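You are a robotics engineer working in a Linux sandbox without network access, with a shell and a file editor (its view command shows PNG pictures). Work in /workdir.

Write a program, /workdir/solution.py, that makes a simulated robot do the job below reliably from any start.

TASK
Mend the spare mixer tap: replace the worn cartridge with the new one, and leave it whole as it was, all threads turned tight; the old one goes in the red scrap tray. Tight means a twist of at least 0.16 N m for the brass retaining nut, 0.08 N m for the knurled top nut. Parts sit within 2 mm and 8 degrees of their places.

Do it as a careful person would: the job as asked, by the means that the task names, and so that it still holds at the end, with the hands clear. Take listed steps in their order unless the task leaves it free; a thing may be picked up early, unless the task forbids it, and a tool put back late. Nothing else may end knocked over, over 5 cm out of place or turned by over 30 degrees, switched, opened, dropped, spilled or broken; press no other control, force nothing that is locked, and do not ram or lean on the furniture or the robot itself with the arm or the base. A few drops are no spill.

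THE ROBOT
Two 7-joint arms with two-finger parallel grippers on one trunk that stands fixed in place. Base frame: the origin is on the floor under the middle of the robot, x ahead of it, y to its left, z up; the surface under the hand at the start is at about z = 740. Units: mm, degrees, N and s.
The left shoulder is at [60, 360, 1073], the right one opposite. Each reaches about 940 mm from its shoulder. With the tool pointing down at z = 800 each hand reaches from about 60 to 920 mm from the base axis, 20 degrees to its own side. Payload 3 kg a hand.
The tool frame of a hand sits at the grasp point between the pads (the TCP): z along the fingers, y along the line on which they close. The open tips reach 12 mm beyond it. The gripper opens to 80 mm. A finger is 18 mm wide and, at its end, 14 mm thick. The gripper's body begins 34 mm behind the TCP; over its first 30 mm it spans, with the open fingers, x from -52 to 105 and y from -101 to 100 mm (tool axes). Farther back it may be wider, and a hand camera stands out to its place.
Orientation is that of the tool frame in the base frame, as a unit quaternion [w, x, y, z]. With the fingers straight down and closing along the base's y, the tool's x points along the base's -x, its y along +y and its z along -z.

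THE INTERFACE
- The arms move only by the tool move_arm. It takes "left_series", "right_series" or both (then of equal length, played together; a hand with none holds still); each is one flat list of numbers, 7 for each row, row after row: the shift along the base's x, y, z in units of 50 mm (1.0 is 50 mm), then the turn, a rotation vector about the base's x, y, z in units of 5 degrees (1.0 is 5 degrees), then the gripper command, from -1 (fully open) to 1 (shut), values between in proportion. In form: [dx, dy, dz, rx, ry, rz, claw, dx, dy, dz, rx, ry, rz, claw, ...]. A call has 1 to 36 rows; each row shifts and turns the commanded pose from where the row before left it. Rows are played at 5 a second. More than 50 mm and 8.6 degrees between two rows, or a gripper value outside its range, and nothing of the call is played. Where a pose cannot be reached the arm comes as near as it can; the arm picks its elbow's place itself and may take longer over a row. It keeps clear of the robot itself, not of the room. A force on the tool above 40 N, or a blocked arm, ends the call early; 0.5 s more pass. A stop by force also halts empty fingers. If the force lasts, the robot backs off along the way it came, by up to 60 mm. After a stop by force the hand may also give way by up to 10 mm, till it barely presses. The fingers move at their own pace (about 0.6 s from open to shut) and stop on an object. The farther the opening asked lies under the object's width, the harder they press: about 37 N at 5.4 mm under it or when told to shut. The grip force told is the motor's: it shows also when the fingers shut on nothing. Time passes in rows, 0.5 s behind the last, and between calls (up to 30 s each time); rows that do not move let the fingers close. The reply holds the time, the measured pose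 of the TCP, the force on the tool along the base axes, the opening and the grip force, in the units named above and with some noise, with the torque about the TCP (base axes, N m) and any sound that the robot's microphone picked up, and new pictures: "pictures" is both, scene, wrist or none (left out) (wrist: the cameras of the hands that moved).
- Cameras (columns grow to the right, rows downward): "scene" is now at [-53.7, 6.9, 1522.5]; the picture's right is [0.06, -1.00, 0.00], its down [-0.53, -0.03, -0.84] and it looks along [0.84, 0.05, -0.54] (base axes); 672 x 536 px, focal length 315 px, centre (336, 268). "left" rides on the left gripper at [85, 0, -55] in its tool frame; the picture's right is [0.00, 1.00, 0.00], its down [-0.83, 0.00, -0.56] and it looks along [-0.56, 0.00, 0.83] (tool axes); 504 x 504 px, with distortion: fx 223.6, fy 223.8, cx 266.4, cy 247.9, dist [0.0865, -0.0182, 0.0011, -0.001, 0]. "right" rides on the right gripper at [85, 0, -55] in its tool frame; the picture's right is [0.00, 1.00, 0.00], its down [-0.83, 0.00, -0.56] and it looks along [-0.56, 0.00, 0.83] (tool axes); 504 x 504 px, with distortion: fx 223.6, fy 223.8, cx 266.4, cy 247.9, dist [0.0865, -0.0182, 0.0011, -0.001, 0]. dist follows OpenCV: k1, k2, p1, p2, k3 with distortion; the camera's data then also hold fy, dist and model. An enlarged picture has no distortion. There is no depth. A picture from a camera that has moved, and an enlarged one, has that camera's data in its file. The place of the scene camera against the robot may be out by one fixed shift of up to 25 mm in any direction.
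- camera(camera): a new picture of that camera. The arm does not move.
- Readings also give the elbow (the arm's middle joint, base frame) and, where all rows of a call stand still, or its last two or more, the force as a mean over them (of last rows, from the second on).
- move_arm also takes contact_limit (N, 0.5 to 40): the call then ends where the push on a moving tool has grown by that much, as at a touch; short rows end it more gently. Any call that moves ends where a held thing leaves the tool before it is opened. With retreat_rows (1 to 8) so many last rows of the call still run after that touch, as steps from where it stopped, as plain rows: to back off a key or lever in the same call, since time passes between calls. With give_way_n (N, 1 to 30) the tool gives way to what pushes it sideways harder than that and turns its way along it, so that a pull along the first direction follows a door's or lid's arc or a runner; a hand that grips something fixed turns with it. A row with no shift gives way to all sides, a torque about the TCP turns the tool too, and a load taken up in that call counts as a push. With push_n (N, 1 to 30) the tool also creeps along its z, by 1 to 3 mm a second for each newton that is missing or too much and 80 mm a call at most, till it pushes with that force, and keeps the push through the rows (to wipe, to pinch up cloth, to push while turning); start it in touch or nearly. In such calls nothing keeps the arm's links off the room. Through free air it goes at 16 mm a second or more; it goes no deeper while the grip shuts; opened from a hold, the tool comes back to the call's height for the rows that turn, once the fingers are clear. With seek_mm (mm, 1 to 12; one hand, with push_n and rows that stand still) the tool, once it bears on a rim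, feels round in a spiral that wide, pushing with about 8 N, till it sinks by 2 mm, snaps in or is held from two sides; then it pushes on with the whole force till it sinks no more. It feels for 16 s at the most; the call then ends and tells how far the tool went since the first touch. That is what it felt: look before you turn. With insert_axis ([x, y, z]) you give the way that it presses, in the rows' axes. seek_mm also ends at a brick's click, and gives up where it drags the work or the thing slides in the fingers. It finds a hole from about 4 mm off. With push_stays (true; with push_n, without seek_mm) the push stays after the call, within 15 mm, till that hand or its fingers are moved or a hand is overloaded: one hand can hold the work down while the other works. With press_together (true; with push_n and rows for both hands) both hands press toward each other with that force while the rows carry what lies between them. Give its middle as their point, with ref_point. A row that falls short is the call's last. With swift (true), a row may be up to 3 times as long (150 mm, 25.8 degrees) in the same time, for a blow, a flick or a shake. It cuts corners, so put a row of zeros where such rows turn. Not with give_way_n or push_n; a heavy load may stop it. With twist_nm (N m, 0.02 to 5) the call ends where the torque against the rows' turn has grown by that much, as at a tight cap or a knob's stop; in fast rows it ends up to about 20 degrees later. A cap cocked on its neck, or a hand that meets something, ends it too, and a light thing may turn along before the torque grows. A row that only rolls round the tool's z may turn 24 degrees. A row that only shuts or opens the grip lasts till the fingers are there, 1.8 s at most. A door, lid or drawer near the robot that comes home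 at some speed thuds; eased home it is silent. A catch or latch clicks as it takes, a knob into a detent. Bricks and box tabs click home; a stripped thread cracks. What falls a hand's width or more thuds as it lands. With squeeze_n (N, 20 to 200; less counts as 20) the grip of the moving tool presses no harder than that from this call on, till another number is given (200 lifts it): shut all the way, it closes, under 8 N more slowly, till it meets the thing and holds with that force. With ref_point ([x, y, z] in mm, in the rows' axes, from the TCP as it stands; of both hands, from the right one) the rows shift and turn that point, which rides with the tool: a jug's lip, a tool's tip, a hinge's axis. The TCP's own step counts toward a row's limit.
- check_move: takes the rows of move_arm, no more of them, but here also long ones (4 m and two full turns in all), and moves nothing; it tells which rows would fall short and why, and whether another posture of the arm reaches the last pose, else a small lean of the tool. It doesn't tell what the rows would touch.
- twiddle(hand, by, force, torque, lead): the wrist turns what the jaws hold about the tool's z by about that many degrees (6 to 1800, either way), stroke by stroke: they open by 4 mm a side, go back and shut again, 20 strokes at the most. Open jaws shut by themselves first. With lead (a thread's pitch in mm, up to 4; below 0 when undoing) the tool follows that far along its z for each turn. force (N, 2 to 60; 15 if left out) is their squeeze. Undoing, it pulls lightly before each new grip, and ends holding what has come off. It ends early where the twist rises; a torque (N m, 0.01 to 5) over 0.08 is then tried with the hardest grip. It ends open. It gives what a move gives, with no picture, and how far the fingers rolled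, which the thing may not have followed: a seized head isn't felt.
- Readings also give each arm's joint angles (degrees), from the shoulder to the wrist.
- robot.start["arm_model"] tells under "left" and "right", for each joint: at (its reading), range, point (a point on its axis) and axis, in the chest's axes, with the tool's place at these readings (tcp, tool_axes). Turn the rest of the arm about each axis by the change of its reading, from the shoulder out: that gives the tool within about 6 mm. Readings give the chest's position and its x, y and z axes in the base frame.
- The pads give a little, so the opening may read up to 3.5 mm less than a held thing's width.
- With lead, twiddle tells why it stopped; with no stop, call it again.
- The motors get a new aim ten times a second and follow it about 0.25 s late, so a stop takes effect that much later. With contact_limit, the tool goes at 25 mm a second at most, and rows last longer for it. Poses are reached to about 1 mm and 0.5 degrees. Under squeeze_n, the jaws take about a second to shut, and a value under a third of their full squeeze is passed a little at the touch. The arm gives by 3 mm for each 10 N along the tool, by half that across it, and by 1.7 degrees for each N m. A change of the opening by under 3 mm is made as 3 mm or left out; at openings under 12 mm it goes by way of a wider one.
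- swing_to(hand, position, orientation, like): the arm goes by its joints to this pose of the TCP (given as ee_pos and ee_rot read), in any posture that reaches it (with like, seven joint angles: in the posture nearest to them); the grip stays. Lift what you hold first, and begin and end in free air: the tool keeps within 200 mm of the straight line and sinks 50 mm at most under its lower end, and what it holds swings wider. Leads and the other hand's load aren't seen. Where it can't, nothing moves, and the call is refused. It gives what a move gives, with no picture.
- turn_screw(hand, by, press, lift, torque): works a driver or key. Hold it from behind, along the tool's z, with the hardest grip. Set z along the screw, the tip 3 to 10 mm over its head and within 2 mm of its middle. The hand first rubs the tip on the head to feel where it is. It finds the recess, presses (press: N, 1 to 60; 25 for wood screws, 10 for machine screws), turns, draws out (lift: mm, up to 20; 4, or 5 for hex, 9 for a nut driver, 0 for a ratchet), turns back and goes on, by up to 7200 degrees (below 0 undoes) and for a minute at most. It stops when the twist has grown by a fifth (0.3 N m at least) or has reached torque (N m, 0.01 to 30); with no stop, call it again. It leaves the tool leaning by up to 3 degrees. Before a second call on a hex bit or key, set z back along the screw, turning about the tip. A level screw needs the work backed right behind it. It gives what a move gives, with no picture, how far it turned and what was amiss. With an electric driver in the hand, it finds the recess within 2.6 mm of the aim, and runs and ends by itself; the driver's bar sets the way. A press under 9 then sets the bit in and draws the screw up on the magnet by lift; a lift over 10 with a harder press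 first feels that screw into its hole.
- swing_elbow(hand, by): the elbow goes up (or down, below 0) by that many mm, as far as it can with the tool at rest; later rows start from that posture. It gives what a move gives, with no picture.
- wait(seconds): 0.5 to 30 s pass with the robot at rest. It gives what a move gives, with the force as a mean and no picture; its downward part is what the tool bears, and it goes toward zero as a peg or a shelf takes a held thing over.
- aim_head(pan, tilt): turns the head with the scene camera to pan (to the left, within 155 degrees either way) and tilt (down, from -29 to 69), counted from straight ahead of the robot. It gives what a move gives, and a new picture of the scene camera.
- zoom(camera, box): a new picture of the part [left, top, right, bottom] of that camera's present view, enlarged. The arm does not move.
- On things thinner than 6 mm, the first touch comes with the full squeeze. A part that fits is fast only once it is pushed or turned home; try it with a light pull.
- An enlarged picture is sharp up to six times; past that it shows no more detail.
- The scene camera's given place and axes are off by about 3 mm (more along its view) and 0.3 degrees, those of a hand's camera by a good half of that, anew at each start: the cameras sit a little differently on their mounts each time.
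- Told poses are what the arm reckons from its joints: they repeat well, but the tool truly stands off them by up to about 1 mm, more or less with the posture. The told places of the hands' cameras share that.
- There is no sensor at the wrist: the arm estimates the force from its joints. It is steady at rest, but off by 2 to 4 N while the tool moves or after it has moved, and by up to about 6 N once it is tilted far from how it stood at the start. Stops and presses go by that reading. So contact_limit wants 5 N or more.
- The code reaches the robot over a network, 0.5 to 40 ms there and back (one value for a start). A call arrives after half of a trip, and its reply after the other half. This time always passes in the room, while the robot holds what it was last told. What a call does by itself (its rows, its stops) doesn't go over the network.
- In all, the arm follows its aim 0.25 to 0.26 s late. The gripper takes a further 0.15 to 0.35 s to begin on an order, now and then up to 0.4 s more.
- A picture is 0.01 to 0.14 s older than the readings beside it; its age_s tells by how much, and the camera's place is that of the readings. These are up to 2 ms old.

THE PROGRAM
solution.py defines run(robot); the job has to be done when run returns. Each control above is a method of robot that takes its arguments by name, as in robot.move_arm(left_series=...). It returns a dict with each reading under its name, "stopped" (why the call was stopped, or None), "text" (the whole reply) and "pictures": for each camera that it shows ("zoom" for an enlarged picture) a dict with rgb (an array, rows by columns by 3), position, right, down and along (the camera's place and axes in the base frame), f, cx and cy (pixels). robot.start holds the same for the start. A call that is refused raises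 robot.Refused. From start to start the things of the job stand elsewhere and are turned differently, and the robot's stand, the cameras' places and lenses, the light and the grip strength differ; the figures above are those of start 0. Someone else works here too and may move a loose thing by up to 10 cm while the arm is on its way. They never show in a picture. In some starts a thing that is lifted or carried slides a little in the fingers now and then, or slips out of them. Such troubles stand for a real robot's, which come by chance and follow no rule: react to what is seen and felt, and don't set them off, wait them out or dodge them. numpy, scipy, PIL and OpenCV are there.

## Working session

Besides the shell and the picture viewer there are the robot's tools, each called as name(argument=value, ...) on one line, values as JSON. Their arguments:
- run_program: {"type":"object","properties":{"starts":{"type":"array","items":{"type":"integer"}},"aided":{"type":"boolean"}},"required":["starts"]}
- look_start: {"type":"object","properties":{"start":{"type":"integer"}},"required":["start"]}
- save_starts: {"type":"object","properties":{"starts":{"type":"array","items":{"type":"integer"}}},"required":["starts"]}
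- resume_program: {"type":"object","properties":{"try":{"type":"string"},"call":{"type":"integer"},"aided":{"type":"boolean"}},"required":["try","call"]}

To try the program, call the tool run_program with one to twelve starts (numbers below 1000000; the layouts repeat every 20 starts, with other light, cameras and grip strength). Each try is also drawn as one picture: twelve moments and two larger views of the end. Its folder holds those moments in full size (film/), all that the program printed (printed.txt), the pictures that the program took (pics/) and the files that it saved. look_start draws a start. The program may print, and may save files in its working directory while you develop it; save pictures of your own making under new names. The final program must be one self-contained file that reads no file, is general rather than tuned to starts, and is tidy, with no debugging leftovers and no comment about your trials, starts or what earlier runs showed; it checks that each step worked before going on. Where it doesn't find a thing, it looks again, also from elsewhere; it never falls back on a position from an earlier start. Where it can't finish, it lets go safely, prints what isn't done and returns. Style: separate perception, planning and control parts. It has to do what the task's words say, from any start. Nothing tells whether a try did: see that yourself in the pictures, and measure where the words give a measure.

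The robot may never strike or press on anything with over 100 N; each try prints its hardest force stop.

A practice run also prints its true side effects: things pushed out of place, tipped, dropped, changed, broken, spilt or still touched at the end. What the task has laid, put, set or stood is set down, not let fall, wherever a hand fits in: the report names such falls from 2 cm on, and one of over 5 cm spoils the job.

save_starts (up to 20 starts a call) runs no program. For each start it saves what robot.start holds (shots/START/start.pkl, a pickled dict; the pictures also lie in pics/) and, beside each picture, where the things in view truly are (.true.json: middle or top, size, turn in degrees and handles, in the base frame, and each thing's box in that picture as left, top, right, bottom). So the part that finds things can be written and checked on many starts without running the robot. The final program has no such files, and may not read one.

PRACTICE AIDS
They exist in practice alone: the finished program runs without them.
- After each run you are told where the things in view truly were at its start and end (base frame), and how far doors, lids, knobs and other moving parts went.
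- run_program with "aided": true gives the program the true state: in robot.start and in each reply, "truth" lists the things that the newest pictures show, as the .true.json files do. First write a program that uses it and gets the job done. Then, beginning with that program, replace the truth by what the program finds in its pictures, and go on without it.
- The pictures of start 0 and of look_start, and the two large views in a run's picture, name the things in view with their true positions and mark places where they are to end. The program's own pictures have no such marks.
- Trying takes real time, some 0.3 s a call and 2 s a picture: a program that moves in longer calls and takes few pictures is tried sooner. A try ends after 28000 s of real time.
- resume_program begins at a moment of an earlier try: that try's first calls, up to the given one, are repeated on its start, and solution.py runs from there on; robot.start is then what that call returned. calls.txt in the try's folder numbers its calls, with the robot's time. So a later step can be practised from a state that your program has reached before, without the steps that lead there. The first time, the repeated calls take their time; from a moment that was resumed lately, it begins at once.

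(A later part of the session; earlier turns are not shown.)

```bash
cd /workdir && cat src/70_arm.py; cat dev/mock.py
```

```text
# ======================================================================== control

FULL_SQUEEZE, FIRMEST_PUSH = 200, 35
FIRMEST_PULL = 25    # any more would lift the whole tap
GIVE = 0.7           # mm that the aim has to lead the tool for each newton
HEX_TORQUE, KNURL_TORQUE, LOOSENING_TORQUE = 0.5, 0.12, 0.9
USUAL_POSTURE = [0, -12, 0, 130, 0, 60, 0]
MOST_ROWS = 36


def helix(start, degrees, rise=0.0, step=23.0):
    """Rolls round the tool's axis, anticlockwise as seen from behind the hand if positive.
    The rise comes in steps that are large enough for the arm to follow."""
    shares, back = np.linspace(0, 1, int(np.ceil(abs(degrees) / step)) + 1)[1:], -start.R[:, 2]
    return [moved(start, np.r_[back * 0.2 * round(5 * rise * share), back * degrees * share]) for share in shares]


class Arm:
    """One arm. Rows are steps of the commanded pose, so that is tracked beside the readings."""

    def __init__(self, robot, side):
        self.robot, self.side, self.reply = robot, side, robot.start
        model = robot.start["arm_model"][side]
        self.shoulder = robot.start["chest position"] + np.array(model["point"][0]) @ robot.start["chest axes"]
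        self.sign, self.wrist_sense = np.sign(self.shoulder[1]), -np.sign(np.dot(model["axis"][-1], model["tool_axes"][2]))
        self.wrist_range = np.sort(np.multiply(self.wrist_sense, model["range"][-1]))
        self.aim, self.opening, self.at_rest = self.pose, FULL_OPENING, True
        self.free_place, self.free_wrist = self.aim.p, self.wrist
        self.load, self.load_pose, self.load_seen = None, None, False
        self.fell_short, self.heard_snap = False, False

    def reading(self, name):
        return self.reply[f"{self.side}_{name}"]

    @property
    def pose(self):
        return Pose(self.reading("ee_pos"), Rotation.from_quat(np.roll(self.reading("ee_rot"), -1)).as_matrix())

    @property
    def width(self):
        return self.reading("width")

    @property
    def push(self):
        return self.reading("ft_force")[2]

    @property
    def wrist(self):
        """The last joint's angle, anticlockwise as seen from behind the hand. The two arms are mirror images."""
        return self.wrist_sense * self.reading("joint angles")[-1]

    @property
    def roll_room(self):
        """How far the wrist can still roll anticlockwise and clockwise."""
        return self.wrist_range[1] - 12 - self.wrist, self.wrist - self.wrist_range[0] - 12

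    @property
    def contorted(self):
        angles = self.reading("joint angles")
        return self.fell_short or abs(angles[0]) > 70 or abs(angles[2]) > 55

    def _series(self, plan):
        """The rows for a list of poses and jaw openings, with the aim and the opening at which they end."""
        rows, aim, opening = [], self.aim, self.opening
        for entry in plan:
            goal, opening = (entry, opening) if isinstance(entry, Pose) else (aim, entry)
            rows += [*twist_between(aim, goal) / (50, 50, 50, 5, 5, 5), 1 - 2 * opening / FULL_OPENING]
            aim = goal
        return {f"{self.side}_series": [float(x) for x in rows]}, aim, opening

    def reaches(self, corners):
        try:
            return "fall short" not in self.robot.check_move(**self._series(corners)[0])["text"]
        except self.robot.Refused:
            return False

    def play(self, plan, **options):
        """Run through poses and jaw openings; tells whether a limit among the options ended that early."""
        for first in range(0, len(plan), MOST_ROWS):
            series, aim, opening = self._series(plan[first:first + MOST_ROWS])
            self.reply = self.robot.move_arm(**series, **options)
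            stopped, short = self.reply["stopped"], "out of reach" in self.reply["text"]
            self.aim, self.opening, self.at_rest = self.pose if stopped or short else aim, opening, False
            self.heard_snap |= "snap" in self.reply.get("heard", "")
            self.check_hold()
            if stopped and ("asked" in stopped or ("contact_limit" in options and "force" in stopped)):
                return True
            if short:
                self.fell_short = True
                raise OutOfReach(f"the {self.side} arm fell short of its goal")
            if stopped:
                raise Trouble(f"the {self.side} arm was {stopped}")
        return False

    def check_hold(self):
        """Make sure that shut jaws still hold their load."""
        if self.load and not self.opening:
            if self.reading("grip_force") < 10:
                self.reply = self.robot.move_arm(**self._series([0.0])[0])
            if self.width < 3:
                part, self.load = self.load, None
                raise Lost(part, self.pose.p, "slipped out of the fingers")

    def settle(self):
        """Let the arm come to rest in free air, and bring the tracked aim in line with the reading."""
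        if not self.at_rest:
            self.reply, self.at_rest = self.robot.wait(seconds=0.5), True
            error = twist_between(self.aim, self.pose)
            self.aim = moved(self.aim, error * (1.0 if np.abs(error).max() > 1.2 else 0.4))
            self.check_hold()

    def swing(self, pose):
        """Go by the joints to a pose high in free air, ending in the usual posture."""
        place, quaternion = pose.p.tolist(), np.roll(Rotation.from_matrix(pose.R).as_quat(), 1).tolist()
        with suppress(self.robot.Refused):
            self.reply = self.robot.swing_to(hand=self.side, position=place, orientation=quaternion, like=USUAL_POSTURE)
        self.aim, self.at_rest, self.fell_short = self.pose, False, False
        self.free_place, self.free_wrist = self.aim.p, self.wrist

    def go(self, *corners, opening=None):
        """Move through free air."""
        plan, start = [] if opening in (None, self.opening) else [opening], self.aim
        for corner in corners:
            plan, start = plan + line(start, corner, 30 if self.load else 48), corner
        try:
            self.play(plan)
        finally:
            self.free_place, self.free_wrist = self.aim.p, self.wrist

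    def withdraw(self):
        """Let go, and draw the hand back to where it last stood in free air, unless it is past that already.
        The jaws pause when they are just ajar, since a light part can cling to a pad for a moment."""
        if self.load:
            self.load = None
            self.play([self.width + 3.2] * 6)
        clear = Pose(self.free_place, self.aim.R) if self.aim.inverse()(self.free_place)[2] < 0 else self.aim
        way = [*line(self.aim, clear, 25), *helix(clear, self.free_wrist - self.wrist)]
        with suppress(OutOfReach):
            self.play([min(FULL_OPENING, self.width + 16), *way])

    def feel(self, goal, limit, step=4.0):
        """Go slowly to the goal; tells whether a push of `limit` stopped the hand on the way.
        The push counts from the start of a call, so the whole way has to fit into one."""
        step = max(step, norm(goal.p - self.aim.p) / MOST_ROWS)
        return self.play(line(self.aim, goal, step, turn_step=3.0), contact_limit=limit)

    def press(self, goal, force, till_snap):
        """Push down, step by step, till the push has reached `force`, or till a snap is heard or the tool rests on the goal.
        The arm gives mostly at the shoulder, so the aim leads on a slant that keeps the tool itself on the vertical."""
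        out, z, relief, resting = goal.p - self.shoulder, self.aim.p[2], min(0.0, self.push), 0
        slant = out * (1, 1, 0) * out[2] / (out[:2] @ out[:2])
        while self.push - relief < force and z > goal.p[2] - GIVE * force - 4:
            step, height = np.clip(GIVE * (force + relief - self.push), 1.0, 2.5), self.pose.p[2]
            z -= step
            stopped = self.feel(goal.at_height(z).shifted(max(0.0, height - z - step / 2) * slant), 20)
            resting += height - 0.3 < self.pose.p[2] < goal.p[2] + 0.5
            if stopped or (self.heard_snap if till_snap else resting > 1):
                return

    def wiggle(self, radius):
        """Circle within a radius and roll to and fro a little, keeping most of the push."""
        eased = self.aim.shifted((self.pose.p - self.aim.p) / 3)
        self.play([moved(eased, np.sin(a) * np.array([radius * np.cos(3 * a), radius * np.sin(3 * a), 0, 0, 0, 8]))
                   for a in np.linspace(0, 2 * np.pi, 30)], contact_limit=20)

    def roll(self, degrees, rise=0.0, step=23.0, **options):
        return self.play(helix(self.aim, degrees, rise, step), **options)

    def grasp(self, grip):
        """Slide the open fingers over a part from straight behind the grip, ease them off what they touch, and shut them."""
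        part = grip.part
        self.go(grip.standoff(8), opening=grip.opening)
        self.settle()
        if self.feel(grip.tool, 10) and norm(self.pose.p - grip.tool.p) > 3:
            raise Trouble(f"the fingers met something on the way to the {part.name}")
        if self.pose.inverse()(grip.tool.p)[2] > 1.4:
            self.play([self.pose @ Pose(-0.5 * Z)])
        self.play([0.0], squeeze_n=FULL_SQUEEZE)
        if not -2.5 < self.width - part.width < 11:
            raise Trouble(f"the fingers shut to {self.width:.1f} mm, which is not the {part.name}")
        self.load, self.load_pose, self.load_seen = part, self.pose.inverse() @ grip.target, True

    def regrip(self, degrees, place=None):
        """Open, roll the wrist, and shut again on the same nut; if a place is given, stand upright there."""
        start = self.aim if place is None else fingers_down(place, self.aim.yaw)
        self.play([self.load.width + 13, *line(self.aim, start, 10), *helix(start, degrees), 0.0], squeeze_n=FULL_SQUEEZE)
        if abs(self.width - self.load.width) > 2.5:
            raise Trouble(f"the fingers did not find the {self.load.name} again")

    def twiddle(self, degrees, torque):
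        """Turn the nut on between light fingers; gives how far they rolled till the twist rose, or None."""
        self.reply = self.robot.twiddle(hand=self.side, by=degrees, torque=torque, lead=self.load.pitch)
        self.aim = self.pose
        return self.reply["fingers rolled"] if self.reply["stopped"] else None

    def draw_out(self, height, limit):
        """Lift the load straight up, gently at first; tells whether it came."""
        first = self.aim.shifted(min(limit * GIVE + 6, height - self.aim.p[2]) * Z)
        return not self.play(line(self.aim, first, 1.5) + line(first, first.at_height(height), 5), contact_limit=limit)


def put_on(arm, goal):
    """Lower the held part along the tap's axis, and press it onto its seat or the start of its thread.
    A part that catches is wiggled, and so is the cartridge always, for its pins to find their holes."""
    part, home, arm.heard_snap = arm.load, False, False
    goal = goal.shifted(part.pitch * part.turns * Z)
    arm.settle()
    if not arm.feel(goal.shifted((part.stroke + 2) * Z), 12, 3):
        for wiggle in (0, 0.8, 1.6):
            if wiggle:
                arm.wiggle(wiggle)
            arm.press(goal, part.push, part.snaps)
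            home = arm.pose.p[2] < goal.p[2] + (1.5 if part.pitch else 2.5)
            if home and (wiggle or part is not NEW):
                break
        arm.feel(goal.at_height(arm.pose.p[2]), 40)
    if not home:
        raise Trouble(f"the {part.name} does not go on")


def snap_home(arm, part, pose):
    """Press on a part's top with the fingertips, which is firmer than a grip on its sides."""
    goal = pose @ fingers_down((part.height + FINGER_TIPS - 1) * Z)
    arm.go(goal.shifted(8 * Z), opening=part.width / 2 + 2)
    arm.settle()
    arm.press(goal, FIRMEST_PUSH, till_snap=True)
    arm.feel(goal.shifted(2 * Z), 40)
    arm.withdraw()


def comes_off(arm, height):
    """Try with a light pull whether the gripped nut is free of its thread; if so, lift it to the given height."""
    rest = arm.aim
    if arm.draw_out(height, 10):
        return True
    arm.feel(rest, 10)
    return False


def unscrew(arm, rise, height):
    """Turn the gripped nut, which stands `rise` over its seat, off its thread and lift it to the given height."""
    nut, angle = arm.load, 0.0
    lead, high = nut.pitch / 360, min(arm.roll_room[0], 90)
    if rise > nut.pitch * nut.turns - 0.6 and comes_off(arm, height):
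        return
    for total in (max(60, 360 * nut.turns - max(0, rise - 0.6) / lead), 360, 360, 360):
        for stroke in split_turn(total, high - angle + arm.roll_room[1]):
            if arm.roll(high - angle, (high - angle) * lead, twist_nm=LOOSENING_TORQUE):
                raise Trouble(f"the {nut.name} does not turn")
            arm.regrip(-stroke)
            angle = high - stroke
        arm.roll(min(45, high) - angle, (45 - angle) * lead + 0.5, twist_nm=LOOSENING_TORQUE)
        angle = min(45, high)
        if comes_off(arm, height):
            return
    raise Trouble(f"the {nut.name} does not come off its thread")


def screw_on(arm, seated):
    """Run the nut, which rests on its thread, down and tighten it; `seated` is the TCP's place then."""
    nut = arm.load
    left, lead = 360.0 * nut.turns, nut.pitch / 360
    while left > 60:
        arm.regrip(arm.roll_room[0] // 60 * 60, seated + lead * left * Z)
        stroke = min(arm.roll_room[1], left - 50)
        if arm.roll(-stroke, -stroke * lead - 0.4, twist_nm=HEX_TORQUE):
            break
        left -= stroke
    if not (tighten_hexagon if nut.period else tighten_knurl)(arm, seated):
        raise Trouble(f"the {nut.name} does not get tight")


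def tighten_hexagon(arm, seated):
    """Turn slowly till the twist has risen, and make sure that it does so again at once."""
    for _ in range(5):
        if arm.roll_room[1] < 130:
            arm.regrip(arm.roll_room[0] // 60 * 60, seated)
        if arm.roll(40 - arm.roll_room[1], -0.4, 8, twist_nm=HEX_TORQUE) and arm.roll(-30, 0, 3, twist_nm=HEX_TORQUE):
            return True
    return False


def tighten_knurl(arm, seated):
    """Turn till the twist rises at once, then on with the hardest grip, which slips at twice the twist asked."""
    for _ in range(5):
        rolled = arm.twiddle(400, KNURL_TORQUE)
        arm.regrip(min(arm.roll_room[0], 120), seated)
        if rolled is not None and rolled < 30:
            arm.roll(-60, 0, 8)
            return True
    return False
"""crude offline stand-in for the robot: python3 dev/mock.py [slip: part nth-carry tilt dx dy heading]"""
import sys,os,glob,pickle,copy
os.makedirs('/workdir/tmp/mock',exist_ok=True); os.chdir('/workdir/tmp/mock'); os.system('rm -f *.jpg')
for f in sorted(glob.glob('/workdir/src/*.py'))+['/workdir/dev/wrap.py']: exec(compile(open(f).read(),f,'exec'))
class Mock:
    class Refused(Exception): pass
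    def __init__(s,tap=(734,178,734.5,6.7),slip=None):
        s.start=pickle.load(open('/workdir/shots/1/start.pkl','rb')); s.slip=slip; s.carries=0; s.t=0; s.F=0; s.sunk=np.zeros(3)
        s.tap=upright(tap[:3],tap[3]); s.tray=s.tap@upright([0,-295,0],90); s.hand={}; s.w={}; s.held={}; s.q7={}; s.mount={}
        for h in('left','right'):
            s.hand[h]=Pose(s.start[h+'_ee_pos'],Rotation.from_quat(np.roll(s.start[h+'_ee_rot'],-1)).as_matrix()); s.w[h]=80; s.held[h]=None; s.q7[h]=s.start[h+'_joint angles'][-1]
            l=s.start['pictures'][h]; s.mount[h]=s.hand[h].inverse()@Pose(l['position'],np.array([l[a] for a in('right','down','along')]).T)
        s.P={p:s.tap@Pose(p.seat*Z) for p in(WORN,BRASS_NUT,DOME,LEVER,TOP_NUT)}; s.P[NEW]=s.tap@upright([0,265,5],4); s.ang={BRASS_NUT:0,TOP_NUT:0}
    def reply(s,stopped=None,**k):
        r=dict(stopped=stopped,text=stopped or '',clock=round(s.t,1),**k)
        for h,p in s.hand.items():
            r.update({h+'_ee_pos':list(p.p),h+'_ee_rot':list(np.roll(Rotation.from_matrix(p.R).as_quat(),1)),h+'_width':round(s.w[h],1),h+'_joint angles':[0]*6+[round(s.q7[h],1)],h+'_ft_force':[0,0,s.F],h+'_torque':[0,0,0],h+'_grip_force':38})
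        return r
    def check_move(s,**k): return dict(text='every row is in reach')
    def swing_to(s,hand,position,orientation,like): s.hand[hand]=fingers_down(position); s.q7[hand]=0; return s.reply()
    def wait(s,seconds): s.t+=1; return s.reply()
    def twiddle(s,hand,by,**k):
        d=min(by,s.ang[TOP_NUT]); s.ang[TOP_NUT]-=d; s.held[hand]=None; s.w[hand]=36; s.P[TOP_NUT]=s.P[TOP_NUT].at_height(s.floor(TOP_NUT,s.P[TOP_NUT]))
        return s.reply('twist asked' if d<by else None,**{'fingers rolled':d})
    def ontap(s,q): return level_distance(q.p,s.tap.p)<3
    def floor(s,p,q):
        if s.ontap(q): return s.tap.p[2]+p.seat+s.ang.get(p,0)/360*p.pitch
        return s.tap.p[2]+(4 if level_distance(q.p,s.tray.p)<60 else 23.5 if (abs(s.tap.inverse()(q.p))[:2]<PLATE).all() else 0)
    def drop(s,p,q): s.P[p]=q.shifted((s.floor(p,q)-q(p.shape.points)[:,2].min())*Z)
    def move_arm(s,contact_limit=None,twist_nm=None,squeeze_n=None,**k):
        (key,rows),=k.items(); h=key.split('_')[0]; rows=np.reshape(rows,(-1,7)); assert 1<=len(rows)<=36; s.t+=.6
        sh=np.array([60,360 if h=='left' else -360,1073])
        for r in rows:
            a=s.hand[h]; d,w=r[:3]*50,r[3:6]*5; assert norm(d)<=50.01 and (norm(w)<8.61 or norm(np.cross(w,a.R[:,2]))<.3 and norm(w)<24.01 and norm(d)<1),(d,w)
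            b=moved(a,np.r_[d,w]); s.t+=.2; az=lambda p:np.degrees(np.arctan2(*(p.p-sh)[1::-1]))
            sg=1 if h=='left' else -1; q7=s.q7[h]-sg*(.93*w@a.R[:,2]+(az(b)-az(a)))
            if norm(b(WRIST)-sh)>810 or (b.tilt>170 and not -209<q7<125): r=s.reply(); r['text']=f'out of reach {q7:.0f}'; return r
            if b.tilt>178 and abs(b.yaw)<12 and abs(q7)<100 and norm(w)<8.6: q7=sg*(b.yaw-az(b))
            if s.held[h]:
                p,rel=s.held[h]; q=b@rel; low=q(p.shape.points)[:,2].min()-s.floor(p,q)
                if p.pitch and s.ontap(q) and (low<1.5 or s.ang[p]<360*p.turns):
                    n=min(360*p.turns,s.ang[p]+w[2])
                    if n<0 and p.period: assert twist_nm; return s.reply('torque asked')
                    if low>3 and n<360*p.turns: assert contact_limit; return s.reply('force asked')
                    s.ang[p]=max(n,0)
                    if abs(w[2])>1: q=q.at_height(s.floor(p,q)); s.held[h]=p,b.inverse()@q; low=0
                if low<-.6 and d[2]<0: s.hand[h]=b.shifted(-low*Z); s.P[p]=q.shifted(-low*Z); return s.reply('force asked' if contact_limit else 'overload')
                s.P[p]=q
                if s.slip and p.name.startswith(s.slip[0]) and norm(d[:2])>10 and 100<level_distance(b.p,s.tap.p)<135 and s.carries>=0:
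                    s.carries+=1
                    if s.carries>=s.slip[1]:
                        s.carries=-1; s.held[h]=None; s.w[h]=0; s.drop(p,Pose(s.tap([*s.slip[3:5],0]),turn(Z,s.slip[5])@turn(Y,s.slip[2]))); return s.reply('the held thing left the tool')
            s.hand[h]=b; s.q7[h]=q7; want=(1-r[6])*40
            assert b(hand_points(s.w[h]))[:,2].min()>s.tap.p[2]-2.5,'hand in table'
            if s.held[h] and want>s.w[h]+1:
                p,_=s.held[h]; s.held[h]=None; q=s.P[p]
                if not any(x and x[0] is p for x in s.held.values()):
                    L('   ~ released',p.name,PS(q)); s.drop(p,upright(q.p,q.yaw) if q.tilt<40 else q)
            if not s.held[h]:
                was=s.w[h]; s.w[h]=want
                for p,q in sorted(s.P.items(),key=lambda x:x[0].width):
                    if norm(q(p.waist*Z)-b(6*Z))<9 and want<p.width<was: s.held[h]=p,b.inverse()@q; s.w[h]=p.width
                    if p in CARTRIDGES and norm(q(20*Z)-b(6*Z))<9 and want<34.5<was: s.held[h]=p,b.inverse()@q; s.w[h]=34.5
        return s.reply()
    def zoom(s,camera,box):
        l=s.start['pictures'][camera]; cam=s.hand[camera]@s.mount[camera]; k=504/(box[2]-box[0])
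        c=cv2.undistortPoints(np.array([[[(box[0]+box[2])/2,(box[1]+box[3])/2]]]),np.array([[l['f'],0,l['cx']],[0,l['f'],l['cy']],[0,0,1]]),np.array(l['dist'],float))[0,0]
        im=np.full((504,504,3),190,np.uint8); pic=dict(rgb=im,f=l['f']*k,cx=252-c[0]*l['f']*k,cy=252-c[1]*l['f']*k); v=View(pic,cam,Shape())
        for sh,q,col in((TRAY_SHAPE,s.tray,(200,30,30)),(NEW.shape,s.P[NEW],(60,90,230))):
            if cam.inverse()(q(sh.points))[:,2].min()>10: cv2.fillConvexPoly(im,cv2.convexHull(v.project(q(sh.points)).astype(np.int32)),col)
        world=Shape().join(tap_shape({},True),s.tap).join(gripper_shape(s.w[camera]),s.hand[camera])
        for p,q in s.P.items(): world.join(p.shape,q)
        for sh,q in((world,Pose()),(TRAY_SHAPE,s.tray),(pads_shape(s.w[camera]),s.hand[camera])):
            P,T=v.outline(sh,q); e=1.6 if sh is TRAY_SHAPE else 1 if sh is world else .3
            for a,b in zip(v.project(q(P-T*e)),v.project(q(P+T*e))): cv2.line(im,tuple((a*16).astype(int)),tuple((b*16).astype(int)),(0,0,0),1,cv2.LINE_AA,4)
        return dict(pictures=dict(zoom=pic))
def _tensor(s):
    if s._tensor is None:
        g=cv2.GaussianBlur(s.rgb.max(2).clip(0,190).astype(np.float32),(0,0),1.2); xx,yy,xy=(cv2.Sobel(g,5,*o) for o in((2,0),(0,2),(1,1)))
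        m=np.hypot(xx-yy,2*xy)+1e-6; s._tensor=np.dstack([(190-g)/35,(xx-yy)/m,2*xy/m]).astype(np.float32)
    return s._tensor
View.count=0; View.tensor=property(_tensor); turned_to_marks=lambda v,p:p
if __name__=='__main__':
    a=sys.argv[1:]; m=Mock(slip=(a[0],*map(float,a[1:])) if a else None,**({'tap':eval(os.environ['TAP'])} if 'TAP' in os.environ else {})); run(m)
    print(m.t,m.ang.values()); [print(p.name,PS(m.tap.inverse()@q)) for p,q in m.P.items()]
```

```bash
cd /workdir && (time TAP='(823,120,730,-5)' python3 dev/mock.py) 2>&1 | tail -15; awk 'length>130{print FILENAME": "FNR}' src/*.py
```

```text
The tap is mended, and the worn cartridge is in the scrap tray.
480.199999999991 dict_values([np.float64(1.2285714285712817), np.float64(0.0)])
worn cartridge [  -7.47 -265.24    4.  ] yaw -29.5 tilt 0.0
brass nut [  0.04  -0.01 122.31] yaw 1.2 tilt 0.0
dome cover [  0.06  -0.01 128.5 ] yaw -0.0 tilt 0.0
lever [  0.08  -0.01 147.  ] yaw 0.0 tilt 0.0
top nut [  0.14  -0.03 161.  ] yaw -10.0 tilt 0.0
new cartridge [ 0.05 -0.   86.5 ] yaw -0.0 tilt 0.0

real	0m42.612s
user	0m45.043s
sys	0m0.207s
```

run_program(starts=[455,456,457,458,459,460,461,462,463,464,465,473])

```text
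start 455: the program ran to its end; ended at 630 s after 364 calls; force stops 1, the hardest at 40 N; side effects: none; picture: runs/079_start455/film.png
truly, at the start (base frame, mm): spare mixer tap middle [784.0, 58.0, 806.0], turned -92.0 degrees; new cartridge middle [804.0, 321.0, 788.0], turned -91.0 degrees; tap lever middle [763.0, 59.0, 899.0], turned -92.0 degrees; dome cover middle [795.0, 58.0, 879.0], turned -92.0 degrees; knurled top nut middle [795.0, 58.0, 910.0], turned -92.0 degrees; red scrap tray top [769.0, -252.0, 746.0], turned -76.0 degrees; scrap tray middle [769.0, -252.0, 754.0], turned -76.0 degrees
truly, at the end (base frame, mm): spare mixer tap middle [784.0, 58.0, 806.0], turned -91.0 degrees; new cartridge middle [795.0, 58.0, 869.0], turned -89.0 degrees; tap lever middle [763.0, 58.0, 899.0], turned -90.0 degrees; dome cover middle [796.0, 58.0, 879.0], turned -91.0 degrees; knurled top nut middle [796.0, 58.0, 910.0], turned -91.0 degrees; worn cartridge middle [760.0, -234.0, 786.0], turned -128.0 degrees; red scrap tray top [769.0, -252.0, 746.0], turned -76.0 degrees
Setback: the left arm fell short of its goal
The tap is mended, and the worn cartridge is in the scrap tray.

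start 456: the program ran to its end; ended at 585 s after 346 calls; force stops 0; side effects: none; picture: runs/079_start456/film.png
truly, at the start (base frame, mm): spare mixer tap middle [735.0, 154.0, 796.0], turned -85.0 degrees; new cartridge middle [712.0, 403.0, 778.0], turned -85.0 degrees; tap lever middle [714.0, 152.0, 889.0], turned -85.0 degrees; dome cover middle [746.0, 156.0, 869.0], turned -85.0 degrees; knurled top nut middle [746.0, 156.0, 900.0], turned -85.0 degrees; red scrap tray top [815.0, -105.0, 736.0], turned -86.0 degrees; scrap tray middle [815.0, -105.0, 745.0], turned -86.0 degrees
truly, at the end (base frame, mm): spare mixer tap middle [735.0, 155.0, 796.0], turned -85.0 degrees; new cartridge middle [746.0, 156.0, 859.0], turned -82.0 degrees; tap lever middle [714.0, 152.0, 889.0], turned -83.0 degrees; dome cover middle [746.0, 156.0, 869.0], turned -85.0 degrees; knurled top nut middle [746.0, 156.0, 900.0], turned -87.0 degrees; worn cartridge middle [807.0, -80.0, 777.0], turned -120.0 degrees; red scrap tray top [815.0, -105.0, 736.0], turned -86.0 degrees
The tap is mended, and the worn cartridge is in the scrap tray.

start 457: the program ran to its end; ended at 582 s after 346 calls; force stops 0; side effects: none; picture: runs/079_start457/film.png
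truly, at the start (base frame, mm): spare mixer tap middle [672.0, 114.0, 799.0], turned -87.0 degrees; new cartridge middle [664.0, 396.0, 781.0], turned -86.0 degrees; tap lever middle [651.0, 113.0, 892.0], turned -87.0 degrees; dome cover middle [684.0, 114.0, 872.0], turned -87.0 degrees; knurled top nut middle [684.0, 114.0, 902.0], turned -87.0 degrees; red scrap tray top [682.0, -201.0, 739.0], turned -83.0 degrees; scrap tray middle [682.0, -201.0, 747.0], turned -83.0 degrees; spares tray middle [664.0, 396.0, 744.0], turned -86.0 degrees
truly, at the end (base frame, mm): spare mixer tap middle [672.0, 114.0, 799.0], turned -88.0 degrees; new cartridge middle [683.0, 114.0, 862.0], turned -84.0 degrees; tap lever middle [651.0, 112.0, 892.0], turned -86.0 degrees; dome cover middle [683.0, 115.0, 872.0], turned -88.0 degrees; knurled top nut middle [683.0, 115.0, 902.0], turned -72.0 degrees; worn cartridge middle [654.0, -167.0, 780.0], turned -82.0 degrees; red scrap tray top [682.0, -201.0, 739.0], turned -83.0 degrees; spares tray middle [664.0, 396.0, 744.0], turned -86.0 degrees
The tap is mended, and the worn cartridge is in the scrap tray.

start 458: the program ran to its end; ended at 596 s after 348 calls; force stops 0; side effects: none; picture: runs/079_start458/film.png
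truly, at the start (base frame, mm): spare mixer tap middle [750.0, 169.0, 796.0], turned -91.0 degrees; new cartridge middle [773.0, 438.0, 778.0], turned -93.0 degrees; tap lever middle [729.0, 169.0, 889.0], turned -91.0 degrees; dome cover middle [762.0, 168.0, 869.0], turned -91.0 degrees; knurled top nut middle [762.0, 168.0, 899.0], turned -91.0 degrees; red scrap tray top [775.0, -125.0, 736.0], turned -93.0 degrees
truly, at the end (base frame, mm): spare mixer tap middle [751.0, 169.0, 796.0], turned -91.0 degrees; new cartridge middle [762.0, 169.0, 859.0], turned -88.0 degrees; tap lever middle [729.0, 169.0, 889.0], turned -90.0 degrees; dome cover middle [762.0, 168.0, 869.0], turned -91.0 degrees; knurled top nut middle [762.0, 168.0, 899.0], turned -92.0 degrees; worn cartridge middle [753.0, -87.0, 776.0], turned -91.0 degrees; red scrap tray top [775.0, -125.0, 736.0], turned -93.0 degrees
The tap is mended, and the worn cartridge is in the scrap tray.

start 459: the program ran to its end; ended at 599 s after 354 calls; force stops 0; side effects: none; picture: runs/079_start459/film.png
truly, at the start (base frame, mm): spare mixer tap middle [742.0, 155.0, 805.0], turned -83.0 degrees; new cartridge middle [715.0, 406.0, 787.0], turned -82.0 degrees; tap lever middle [721.0, 152.0, 899.0], turned -83.0 degrees; dome cover middle [753.0, 156.0, 879.0], turned -83.0 degrees; knurled top nut middle [753.0, 156.0, 909.0], turned -83.0 degrees; red scrap tray top [784.0, -148.0, 745.0], turned -86.0 degrees; scrap tray middle [784.0, -148.0, 754.0], turned -86.0 degrees
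truly, at the end (base frame, mm): spare mixer tap middle [742.0, 155.0, 805.0], turned -83.0 degrees; new cartridge middle [754.0, 156.0, 869.0], turned -80.0 degrees; tap lever middle [722.0, 152.0, 899.0], turned -83.0 degrees; dome cover middle [754.0, 156.0, 879.0], turned -84.0 degrees; knurled top nut middle [753.0, 156.0, 909.0], turned -84.0 degrees; worn cartridge middle [756.0, -112.0, 786.0], turned -124.0 degrees; red scrap tray top [784.0, -148.0, 745.0], turned -86.0 degrees
The tap is mended, and the worn cartridge is in the scrap tray.

start 460: the program ran to its end; ended at 604 s after 352 calls; force stops 0; side effects: none; picture: runs/079_start460/film.png
truly, at the start (base frame, mm): spare mixer tap middle [813.0, 119.0, 809.0], turned -93.0 degrees; new cartridge middle [839.0, 378.0, 791.0], turned -93.0 degrees; tap lever middle [792.0, 120.0, 902.0], turned -93.0 degrees; dome cover middle [824.0, 118.0, 882.0], turned -93.0 degrees; knurled top nut middle [824.0, 118.0, 912.0], turned -93.0 degrees; red scrap tray top [823.0, -185.0, 749.0], turned -68.0 degrees; scrap tray middle [823.0, -185.0, 757.0], turned -68.0 degrees
truly, at the end (base frame, mm): spare mixer tap middle [813.0, 120.0, 809.0], turned -93.0 degrees; new cartridge middle [824.0, 119.0, 872.0], turned -90.0 degrees; tap lever middle [792.0, 120.0, 902.0], turned -92.0 degrees; dome cover middle [824.0, 119.0, 882.0], turned -93.0 degrees; knurled top nut middle [824.0, 119.0, 912.0], turned -91.0 degrees; worn cartridge middle [818.0, -175.0, 789.0], turned -126.0 degrees; red scrap tray top [823.0, -185.0, 749.0], turned -68.0 degrees
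The tap is mended, and the worn cartridge is in the scrap tray.

start 461: the program ran to its end; ended at 592 s after 349 calls; force stops 0; side effects: none; picture: runs/079_start461/film.png
truly, at the start (base frame, mm): spare mixer tap middle [723.0, 177.0, 795.0], turned -83.0 degrees; new cartridge middle [703.0, 431.0, 777.0], turned -87.0 degrees; tap lever middle [702.0, 174.0, 888.0], turned -83.0 degrees; dome cover middle [734.0, 178.0, 868.0], turned -83.0 degrees; knurled top nut middle [734.0, 178.0, 899.0], turned -83.0 degrees; red scrap tray top [751.0, -114.0, 735.0], turned -81.0 degrees; scrap tray middle [751.0, -114.0, 744.0], turned -81.0 degrees
truly, at the end (base frame, mm): spare mixer tap middle [722.0, 177.0, 795.0], turned -83.0 degrees; new cartridge middle [733.0, 178.0, 858.0], turned -80.0 degrees; tap lever middle [701.0, 174.0, 888.0], turned -83.0 degrees; dome cover middle [733.0, 178.0, 868.0], turned -84.0 degrees; knurled top nut middle [733.0, 178.0, 899.0], turned -81.0 degrees; worn cartridge middle [718.0, -81.0, 776.0], turned -83.0 degrees; red scrap tray top [751.0, -114.0, 735.0], turned -81.0 degrees
The tap is mended, and the worn cartridge is in the scrap tray.

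start 462: the program ran to its end; ended at 598 s after 353 calls; force stops 0; side effects: none; picture: runs/079_start462/film.png
truly, at the start (base frame, mm): spare mixer tap middle [799.0, 135.0, 805.0], turned -92.0 degrees; new cartridge middle [824.0, 402.0, 787.0], turned -81.0 degrees; tap lever middle [778.0, 136.0, 899.0], turned -92.0 degrees; dome cover middle [810.0, 135.0, 878.0], turned -92.0 degrees; knurled top nut middle [810.0, 135.0, 909.0], turned -92.0 degrees; red scrap tray top [806.0, -174.0, 745.0], turned -99.0 degrees; scrap tray middle [806.0, -174.0, 754.0], turned -99.0 degrees; spares tray middle [824.0, 402.0, 750.0], turned -81.0 degrees
truly, at the end (base frame, mm): spare mixer tap middle [799.0, 135.0, 805.0], turned -92.0 degrees; new cartridge middle [810.0, 135.0, 868.0], turned -89.0 degrees; tap lever middle [778.0, 135.0, 899.0], turned -91.0 degrees; dome cover middle [810.0, 135.0, 878.0], turned -93.0 degrees; knurled top nut middle [810.0, 135.0, 909.0], turned -92.0 degrees; worn cartridge middle [813.0, -148.0, 786.0], turned -124.0 degrees; red scrap tray top [806.0, -174.0, 745.0], turned -99.0 degrees
The tap is mended, and the worn cartridge is in the scrap tray.

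start 463: the program ran to its end; ended at 596 s after 348 calls; force stops 0; side effects: none; picture: runs/079_start463/film.png
truly, at the start (base frame, mm): spare mixer tap middle [734.0, 190.0, 814.0], turned -91.0 degrees; new cartridge middle [747.0, 453.0, 796.0], turned -90.0 degrees; tap lever middle [713.0, 190.0, 907.0], turned -91.0 degrees; dome cover middle [745.0, 189.0, 887.0], turned -91.0 degrees; knurled top nut middle [745.0, 189.0, 918.0], turned -91.0 degrees; red scrap tray top [750.0, -121.0, 754.0], turned -72.0 degrees; scrap tray middle [750.0, -121.0, 762.0], turned -72.0 degrees
truly, at the end (base frame, mm): spare mixer tap middle [733.0, 190.0, 814.0], turned -91.0 degrees; new cartridge middle [745.0, 190.0, 877.0], turned -89.0 degrees; tap lever middle [712.0, 190.0, 908.0], turned -91.0 degrees; dome cover middle [745.0, 190.0, 887.0], turned -90.0 degrees; knurled top nut middle [744.0, 190.0, 918.0], turned -91.0 degrees; worn cartridge middle [711.0, -92.0, 794.0], turned -91.0 degrees; red scrap tray top [750.0, -122.0, 754.0], turned -72.0 degrees
The tap is mended, and the worn cartridge is in the scrap tray.

start 464: the program ran to its end; ended at 596 s after 352 calls; force stops 0; side effects: none; picture: runs/079_start464/film.png
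truly, at the start (base frame, mm): spare mixer tap middle [812.0, 121.0, 810.0], turned -95.0 degrees; new cartridge middle [844.0, 381.0, 792.0], turned -92.0 degrees; tap lever middle [791.0, 123.0, 904.0], turned -95.0 degrees; dome cover middle [823.0, 120.0, 883.0], turned -95.0 degrees; knurled top nut middle [823.0, 120.0, 914.0], turned -95.0 degrees; red scrap tray top [811.0, -179.0, 750.0], turned -113.0 degrees; scrap tray middle [811.0, -179.0, 759.0], turned -113.0 degrees
truly, at the end (base frame, mm): spare mixer tap middle [812.0, 121.0, 810.0], turned -95.0 degrees; new cartridge middle [823.0, 120.0, 874.0], turned -92.0 degrees; tap lever middle [791.0, 122.0, 904.0], turned -94.0 degrees; dome cover middle [823.0, 120.0, 883.0], turned -92.0 degrees; knurled top nut middle [823.0, 120.0, 914.0], turned -97.0 degrees; worn cartridge middle [833.0, -157.0, 791.0], turned -124.0 degrees; red scrap tray top [811.0, -179.0, 750.0], turned -113.0 degrees
The tap is mended, and the worn cartridge is in the scrap tray.

start 465: the program ran to its end; ended at 654 s after 394 calls; force stops 0; side effects: none; picture: runs/079_start465/film.png
truly, at the start (base frame, mm): spare mixer tap middle [804.0, 114.0, 798.0], turned -92.0 degrees; new cartridge middle [819.0, 380.0, 780.0], turned -89.0 degrees; tap lever middle [783.0, 115.0, 892.0], turned -92.0 degrees; dome cover middle [815.0, 114.0, 871.0], turned -92.0 degrees; knurled top nut middle [815.0, 114.0, 902.0], turned -92.0 degrees; red scrap tray top [829.0, -186.0, 738.0], turned -83.0 degrees
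truly, at the end (base frame, mm): spare mixer tap middle [804.0, 115.0, 798.0], turned -91.0 degrees; new cartridge middle [816.0, 115.0, 861.0], turned -88.0 degrees; tap lever middle [783.0, 115.0, 892.0], turned -90.0 degrees; dome cover middle [815.0, 115.0, 871.0], turned -92.0 degrees; knurled top nut middle [815.0, 115.0, 902.0], turned -103.0 degrees; worn cartridge middle [813.0, -226.0, 779.0], turned -92.0 degrees; red scrap tray top [829.0, -186.0, 738.0], turned -83.0 degrees
Setback: the top nut is not where it was
The tap is mended, and the worn cartridge is in the scrap tray.

start 473: the program ran to its end; ended at 612 s after 367 calls; force stops 0; side effects: none; picture: runs/079_start473/film.png
truly, at the start (base frame, mm): spare mixer tap middle [771.0, 136.0, 813.0], turned -89.0 degrees; new cartridge middle [785.0, 394.0, 795.0], turned -91.0 degrees; tap lever middle [750.0, 136.0, 906.0], turned -89.0 degrees; dome cover middle [782.0, 136.0, 886.0], turned -89.0 degrees; knurled top nut middle [782.0, 136.0, 917.0], turned -89.0 degrees; red scrap tray top [810.0, -158.0, 753.0], turned -87.0 degrees; scrap tray middle [810.0, -158.0, 762.0], turned -87.0 degrees
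truly, at the end (base frame, mm): spare mixer tap middle [771.0, 137.0, 813.0], turned -89.0 degrees; new cartridge middle [782.0, 137.0, 876.0], turned -87.0 degrees; tap lever middle [750.0, 136.0, 906.0], turned -89.0 degrees; dome cover middle [782.0, 137.0, 886.0], turned -89.0 degrees; knurled top nut middle [782.0, 137.0, 917.0], turned -87.0 degrees; worn cartridge middle [809.0, -137.0, 794.0], turned -125.0 degrees; red scrap tray top [810.0, -158.0, 753.0], turned -87.0 degrees
Setback: the lever slipped out of the fingers
The tap is mended, and the worn cartridge is in the scrap tray.
```

```bash
cd /workdir && rm -rf tmp/src_079 && cp -r src tmp/src_079 && grep -n -i 'overload\|out of reach\|fell short\|too hard\|stopped' runs/079_start455/log.txt | head -20; ls runs/079_start455; grep -n -v '^  [0-9]\|^    #' runs/079_start455/log.txt | head -120
```

```text
54:  53 move l n15 {'contact_limit': 7} t 92.8 [596.4 183.3 756.4] yaw -1.5 tilt 0.2 q7 19.4 F [0.9, -0.3, 3.1] Tz 0.16 w 22.6 g 34.5 ['stopped in row 8 (left hand): the force on the tool changed by as much as was asked; the commanded pose now li']
85:  71 move l n13 {'contact_limit': 7} t 129.8 [590.3 -56.3 755.1] yaw -1.5 tilt 1.1 q7 40.9 F [1.1, -2.5, 2.5] Tz 0.19 w 41.4 g 33.7 ['stopped in row 8 (left hand): the force on the tool changed by as much as was asked; the commanded pose now li']
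108:  89 move l n12 {'contact_limit': 7} t 163.1 [600.2 288.7 754.2] yaw -2.1 tilt 0.6 q7 7.1 F [1.3, -1.3, 1.9] Tz 0.16 w 48.2 g 34.3 ['stopped in row 9 (left hand): the force on the tool changed by as much as was asked; the commanded pose now li']
140:  116 move l n17 {'contact_limit': 7} t 227.1 [595.2  78.8 760.8] yaw -1.8 tilt 0.4 q7 31.1 F [-0.9, -0.2, 3.3] Tz 0.09 w 37.4 g 33.7 ['stopped in row 6 (left hand): the force on the tool changed by as much as was asked; the commanded pose now li']
169:  139 move l n36 {'contact_limit': 7} t 260.1 [ 730.9 -212.5  798.8] yaw -40.2 tilt 28.2 q7 0.9 F [0.8, 0.3, 7.9] Tz -0.19 w 25.0 g 34.2 ['left hand out of reach, approached as far as the arm can: row 7 (row 7: the arm is stretched; short by 3.0 mm ']
170:! set_down left  the left arm fell short of its goal
192:  155 move l n36 {'contact_limit': 7} t 287.8 [ 731.3 -212.4  798.6] yaw -40.2 tilt 28.2 q7 2.8 F [1.3, -0.5, 0.9] Tz -0.28 w 25.0 g 33.8 ['stopped in row 6 (left hand): the force on the tool changed by as much as was asked; the commanded pose now li']
246:  203 move l n1 {'contact_limit': 20} t 350.8 [794.6  58.1 882.1] yaw -0.6 tilt 0.2 q7 20.1 F [-2.9, 0.8, 3.0] Tz 0.05 w 24.8 g 34.0 ['stopped in row 1 (left hand): the force on the tool passed its limit at 40 N (the readings are from after the ']
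295:  244 move l n21 {'twist_nm': 0.5} t 424.5 [795.6  58.1 883.2] yaw -63.9 tilt 0.1 q7 -39.4 F [2.1, -0.6, 1.7] Tz -0.2 w 37.4 g 34.2 ['stopped in row 8 (left hand): the torque grew by the amount asked; the commanded pose is now the measured one']
296:  245 move l n10 {'twist_nm': 0.5} t 425.4 [795.6  58.1 883.2] yaw -64.5 tilt 0.1 q7 -39.9 F [1.3, -1.0, 1.2] Tz 0.09 w 37.6 g 34.1 ['stopped in row 2 (left hand): the torque grew by the amount asked; the commanded pose is now the measured one']
430:  349 twid l n0 {'hand': 'left', 'by': 400, 'torque': 0.12, 'lead': 0.8} t 593.1 [795.3  57.7 917.1] yaw -116.0 tilt 0.1 q7 -89.7 F [2.2, 0.3, 1.3] Tz -0.11 w 36.2 g 0.0 ['fingers rolled: 32.0', 'strokes: 2', 'stopped: the twist at the wrist rose to the torque asked for']
432:  351 twid l n0 {'hand': 'left', 'by': 400, 'torque': 0.12, 'lead': 0.8} t 607.6 [795.8  58.  917.2] yaw -3.8 tilt 0.2 q7 18.3 F [2.4, -0.1, 0.6] Tz 0.05 w 36.3 g 0.1 ['fingers rolled: 2.0', 'strokes: 2', 'stopped: the twist at the wrist rose to the torque asked for']
calls.txt
film
film.png
log.txt
o003_001.jpg
o005_003.jpg
o008_002.jpg
o010_004.jpg
o011_005.jpg
o012_006.jpg
o029_007.jpg
o030_008.jpg
o030_009.jpg
o050_010.jpg
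o058_011.jpg
o058_012.jpg
o059_013.jpg
o059_014.jpg
o059_015.jpg
o059_016.jpg
o059_017.jpg
o059_018.jpg
o059_019.jpg
o059_020.jpg
o068_021.jpg
o068_022.jpg
o076_023.jpg
o077_024.jpg
o077_025.jpg
o086_026.jpg
o094_027.jpg
o095_028.jpg
o095_029.jpg
o113_030.jpg
o122_031.jpg
o125_032.jpg
o126_033.jpg
o126_034.jpg
o135_035.jpg
o136_036.jpg
o142_037.jpg
o148_038.jpg
o152_039.jpg
o162_040.jpg
o163_041.jpg
o163_042.jpg
o163_043.jpg
o168_044.jpg
o177_045.jpg
o178_046.jpg
o209_047.jpg
o210_048.jpg
o210_049.jpg
o214_050.jpg
o223_051.jpg
o224_052.jpg
o250_053.jpg
o251_054.jpg
o251_055.jpg
o255_056.jpg
o264_057.jpg
o265_058.jpg
o282_059.jpg
o283_060.jpg
o283_061.jpg
o287_062.jpg
o287_063.jpg
o296_064.jpg
o297_065.jpg
o297_066.jpg
o312_067.jpg
o312_068.jpg
o313_069.jpg
o313_070.jpg
o313_071.jpg
o313_072.jpg
o313_073.jpg
o313_074.jpg
o313_075.jpg
o313_076.jpg
o317_077.jpg
o326_078.jpg
o327_079.jpg
o358_080.jpg
o359_081.jpg
o359_082.jpg
o362_083.jpg
o363_084.jpg
o363_085.jpg
o363_086.jpg
o363_087.jpg
o363_088.jpg
o363_089.jpg
o363_090.jpg
o363_091.jpg
pics
printed.txt
solution.py
tape.pkl
1:> survey 
12:> note_table 
23:> remove top nut
24:> holding top nut
25:> take_off top nut
31:   = seat top nut [  2.3   -0.55 160.31] yaw 0.4 tilt 0.0 tap [793.45  58.47 741.66] yaw -1.5 tilt 0.0
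48:> set_down left 
52:   = held top nut [-0.86  0.   15.21] [0.   0.18 0.33]
57:> remove lever
58:> holding lever
59:> take_off lever
72:   = seat lever [  2.29  -0.49 146.73] yaw 0.4 tilt 5.0 tap [793.62  58.31 741.54] yaw -1.6 tilt 0.0
78:> set_down left 
83:   = held lever [ 0.04 -0.01 13.59] [-0.15  0.91 -0.2 ]
88:> remove dome cover
89:> holding dome cover
90:> take_off dome cover
96:   = seat dome cover [  1.6   -0.5  127.54] yaw -0.2 tilt 0.0 tap [793.98  58.16 741.41] yaw -1.6 tilt 0.0
102:> set_down left 
106:   = held dome cover [-0.43  0.03 12.2 ] [-0.    0.51 -0.26]
111:> remove brass nut
112:> holding brass nut
113:> take_off brass nut
119:   = seat brass nut [  0.52  -0.12 122.99] yaw 0.3 tilt 0.0 tap [794.92  57.93 741.31] yaw -1.6 tilt 0.0
134:> set_down left 
138:   = held brass nut [ 0.56 -0.03 18.53] [-0.11  0.42  0.17]
143:> scrap worn cartridge
144:> holding worn cartridge
145:> find_tray left
149:> holding worn cartridge
150:> take_off worn cartridge
156:   = seat worn cartridge [-0.07 -0.05 86.33] yaw 0.4 tilt 0.0 tap [795.04  57.79 741.17] yaw -1.6 tilt 0.0
162:> set_down left 
167:   = held worn cartridge [-0.64  0.01 54.71] [ 0.   -0.07 -0.46]
170:! set_down left  the left arm fell short of its goal
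171:> free_hands 
175:   = held worn cartridge [-0.67 -0.   54.95] [ 0.    0.17 -0.81]
176:> scrap worn cartridge
177:> holding worn cartridge
178:> find_tray left
184:> holding worn cartridge
185:> holding worn cartridge
186:> set_down left 
190:   = held worn cartridge [-0.68 -0.02 54.81] [ 0.    0.04 -0.97]
195:> find_tray right
203:> install new cartridge
204:> holding new cartridge
205:> pick_up new cartridge 
207:   = grip left [801.27 321.46 802.09] yaw -2.2 tilt 0.0 spin, lean [-0.  0.] open 44.8
211:   = grip left [803.49 321.65 802.36] yaw -1.1 tilt 0.0 spin, lean [-0.  0.] open 44.8
221:   = held new cartridge [ 0.51 -0.23 55.56] [-0.23 -0.21 -1.27]
248:   = put [-1.2   0.33 -1.14]
256:   = seat new cartridge [-0.1   0.25 86.73] yaw 2.9 tilt 0.0 tap [795.18  57.94 741.26] yaw -1.6 tilt 0.0
257:> install brass nut
258:> holding brass nut
259:> pick_up brass nut 
260:   = grip left [594.77  78.83 761.77] yaw -1.7 tilt 0.0 spin, lean [0. 0.] open 57.5
264:   = grip left [594.94  78.9  761.36] yaw -1.4 tilt 0.0 spin, lean [0. 0.] open 57.5
274:   = held brass nut [ 0.67 -0.01 19.05] [-0.12  0.51  0.12]
284:   = put [0.03 0.08 4.73]
304:   = seat brass nut [ -0.06  -0.03 122.91] yaw -1.8 tilt 0.0 tap [795.15  57.9  741.27] yaw -1.6 tilt 0.0
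305:> install dome cover
306:> holding dome cover
307:> pick_up dome cover 
308:   = grip left [600.75 288.72 755.5 ] yaw -2.3 tilt 0.0 spin, lean [-0.  0.] open 68.0
312:   = grip left [600.31 288.55 754.76] yaw -2.4 tilt 0.0 spin, lean [-0.  0.] open 68.0
322:   = held dome cover [ 0.04  0.02 13.06] [0.23 0.61 0.08]
335:   = put [ 0.48 -0.06 -0.11]
343:   = seat dome cover [  0.36  -0.11 127.95] yaw -0.1 tilt 0.0 tap [795.45  57.83 740.91] yaw -1.7 tilt 0.0
344:> install lever
345:> holding lever
346:> pick_up lever 
347:   = grip left [590.5  -56.29 755.32] yaw -1.7 tilt 0.0 spin, lean [-0.  0.] open 61.5
352:   = grip left [590.35 -56.05 755.39] yaw -1.3 tilt 0.0 spin, lean [-0.  0.] open 61.5
363:   = held lever [-0.49 -0.04 14.02] [-0.4   0.09 -0.47]
374:   = put [-0.32  0.17  0.18]
389:   = seat lever [  0.25   0.26 148.56] yaw 1.3 tilt 4.7 tap [795.32  57.8  740.46] yaw -1.6 tilt 0.0
390:> install top nut
391:> holding top nut
392:> pick_up top nut 
393:   = grip left [597.3  183.3  756.69] yaw -1.2 tilt 0.0 spin, lean [-0.  0.] open 42.6
397:   = grip left [595.96 183.24 756.4 ] yaw -1.2 tilt 0.0 spin, lean [-0.  0.] open 42.6
407:   = held top nut [-0.46  0.05 15.35] [0.11 0.19 0.09]
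417:   = put [0.55 0.18 3.68]
442:   = seat top nut [  0.48   0.09 161.3 ] yaw 0.3 tilt 0.0 tap [795.26  57.89 740.68] yaw -1.5 tilt 0.0
443:> recheck lever
455:   = seat lever [  0.01   0.17 147.6 ] yaw 0.8 tilt 2.0 tap [795.27  57.91 740.66] yaw -1.5 tilt 0.0
456:> stand_clear 
```

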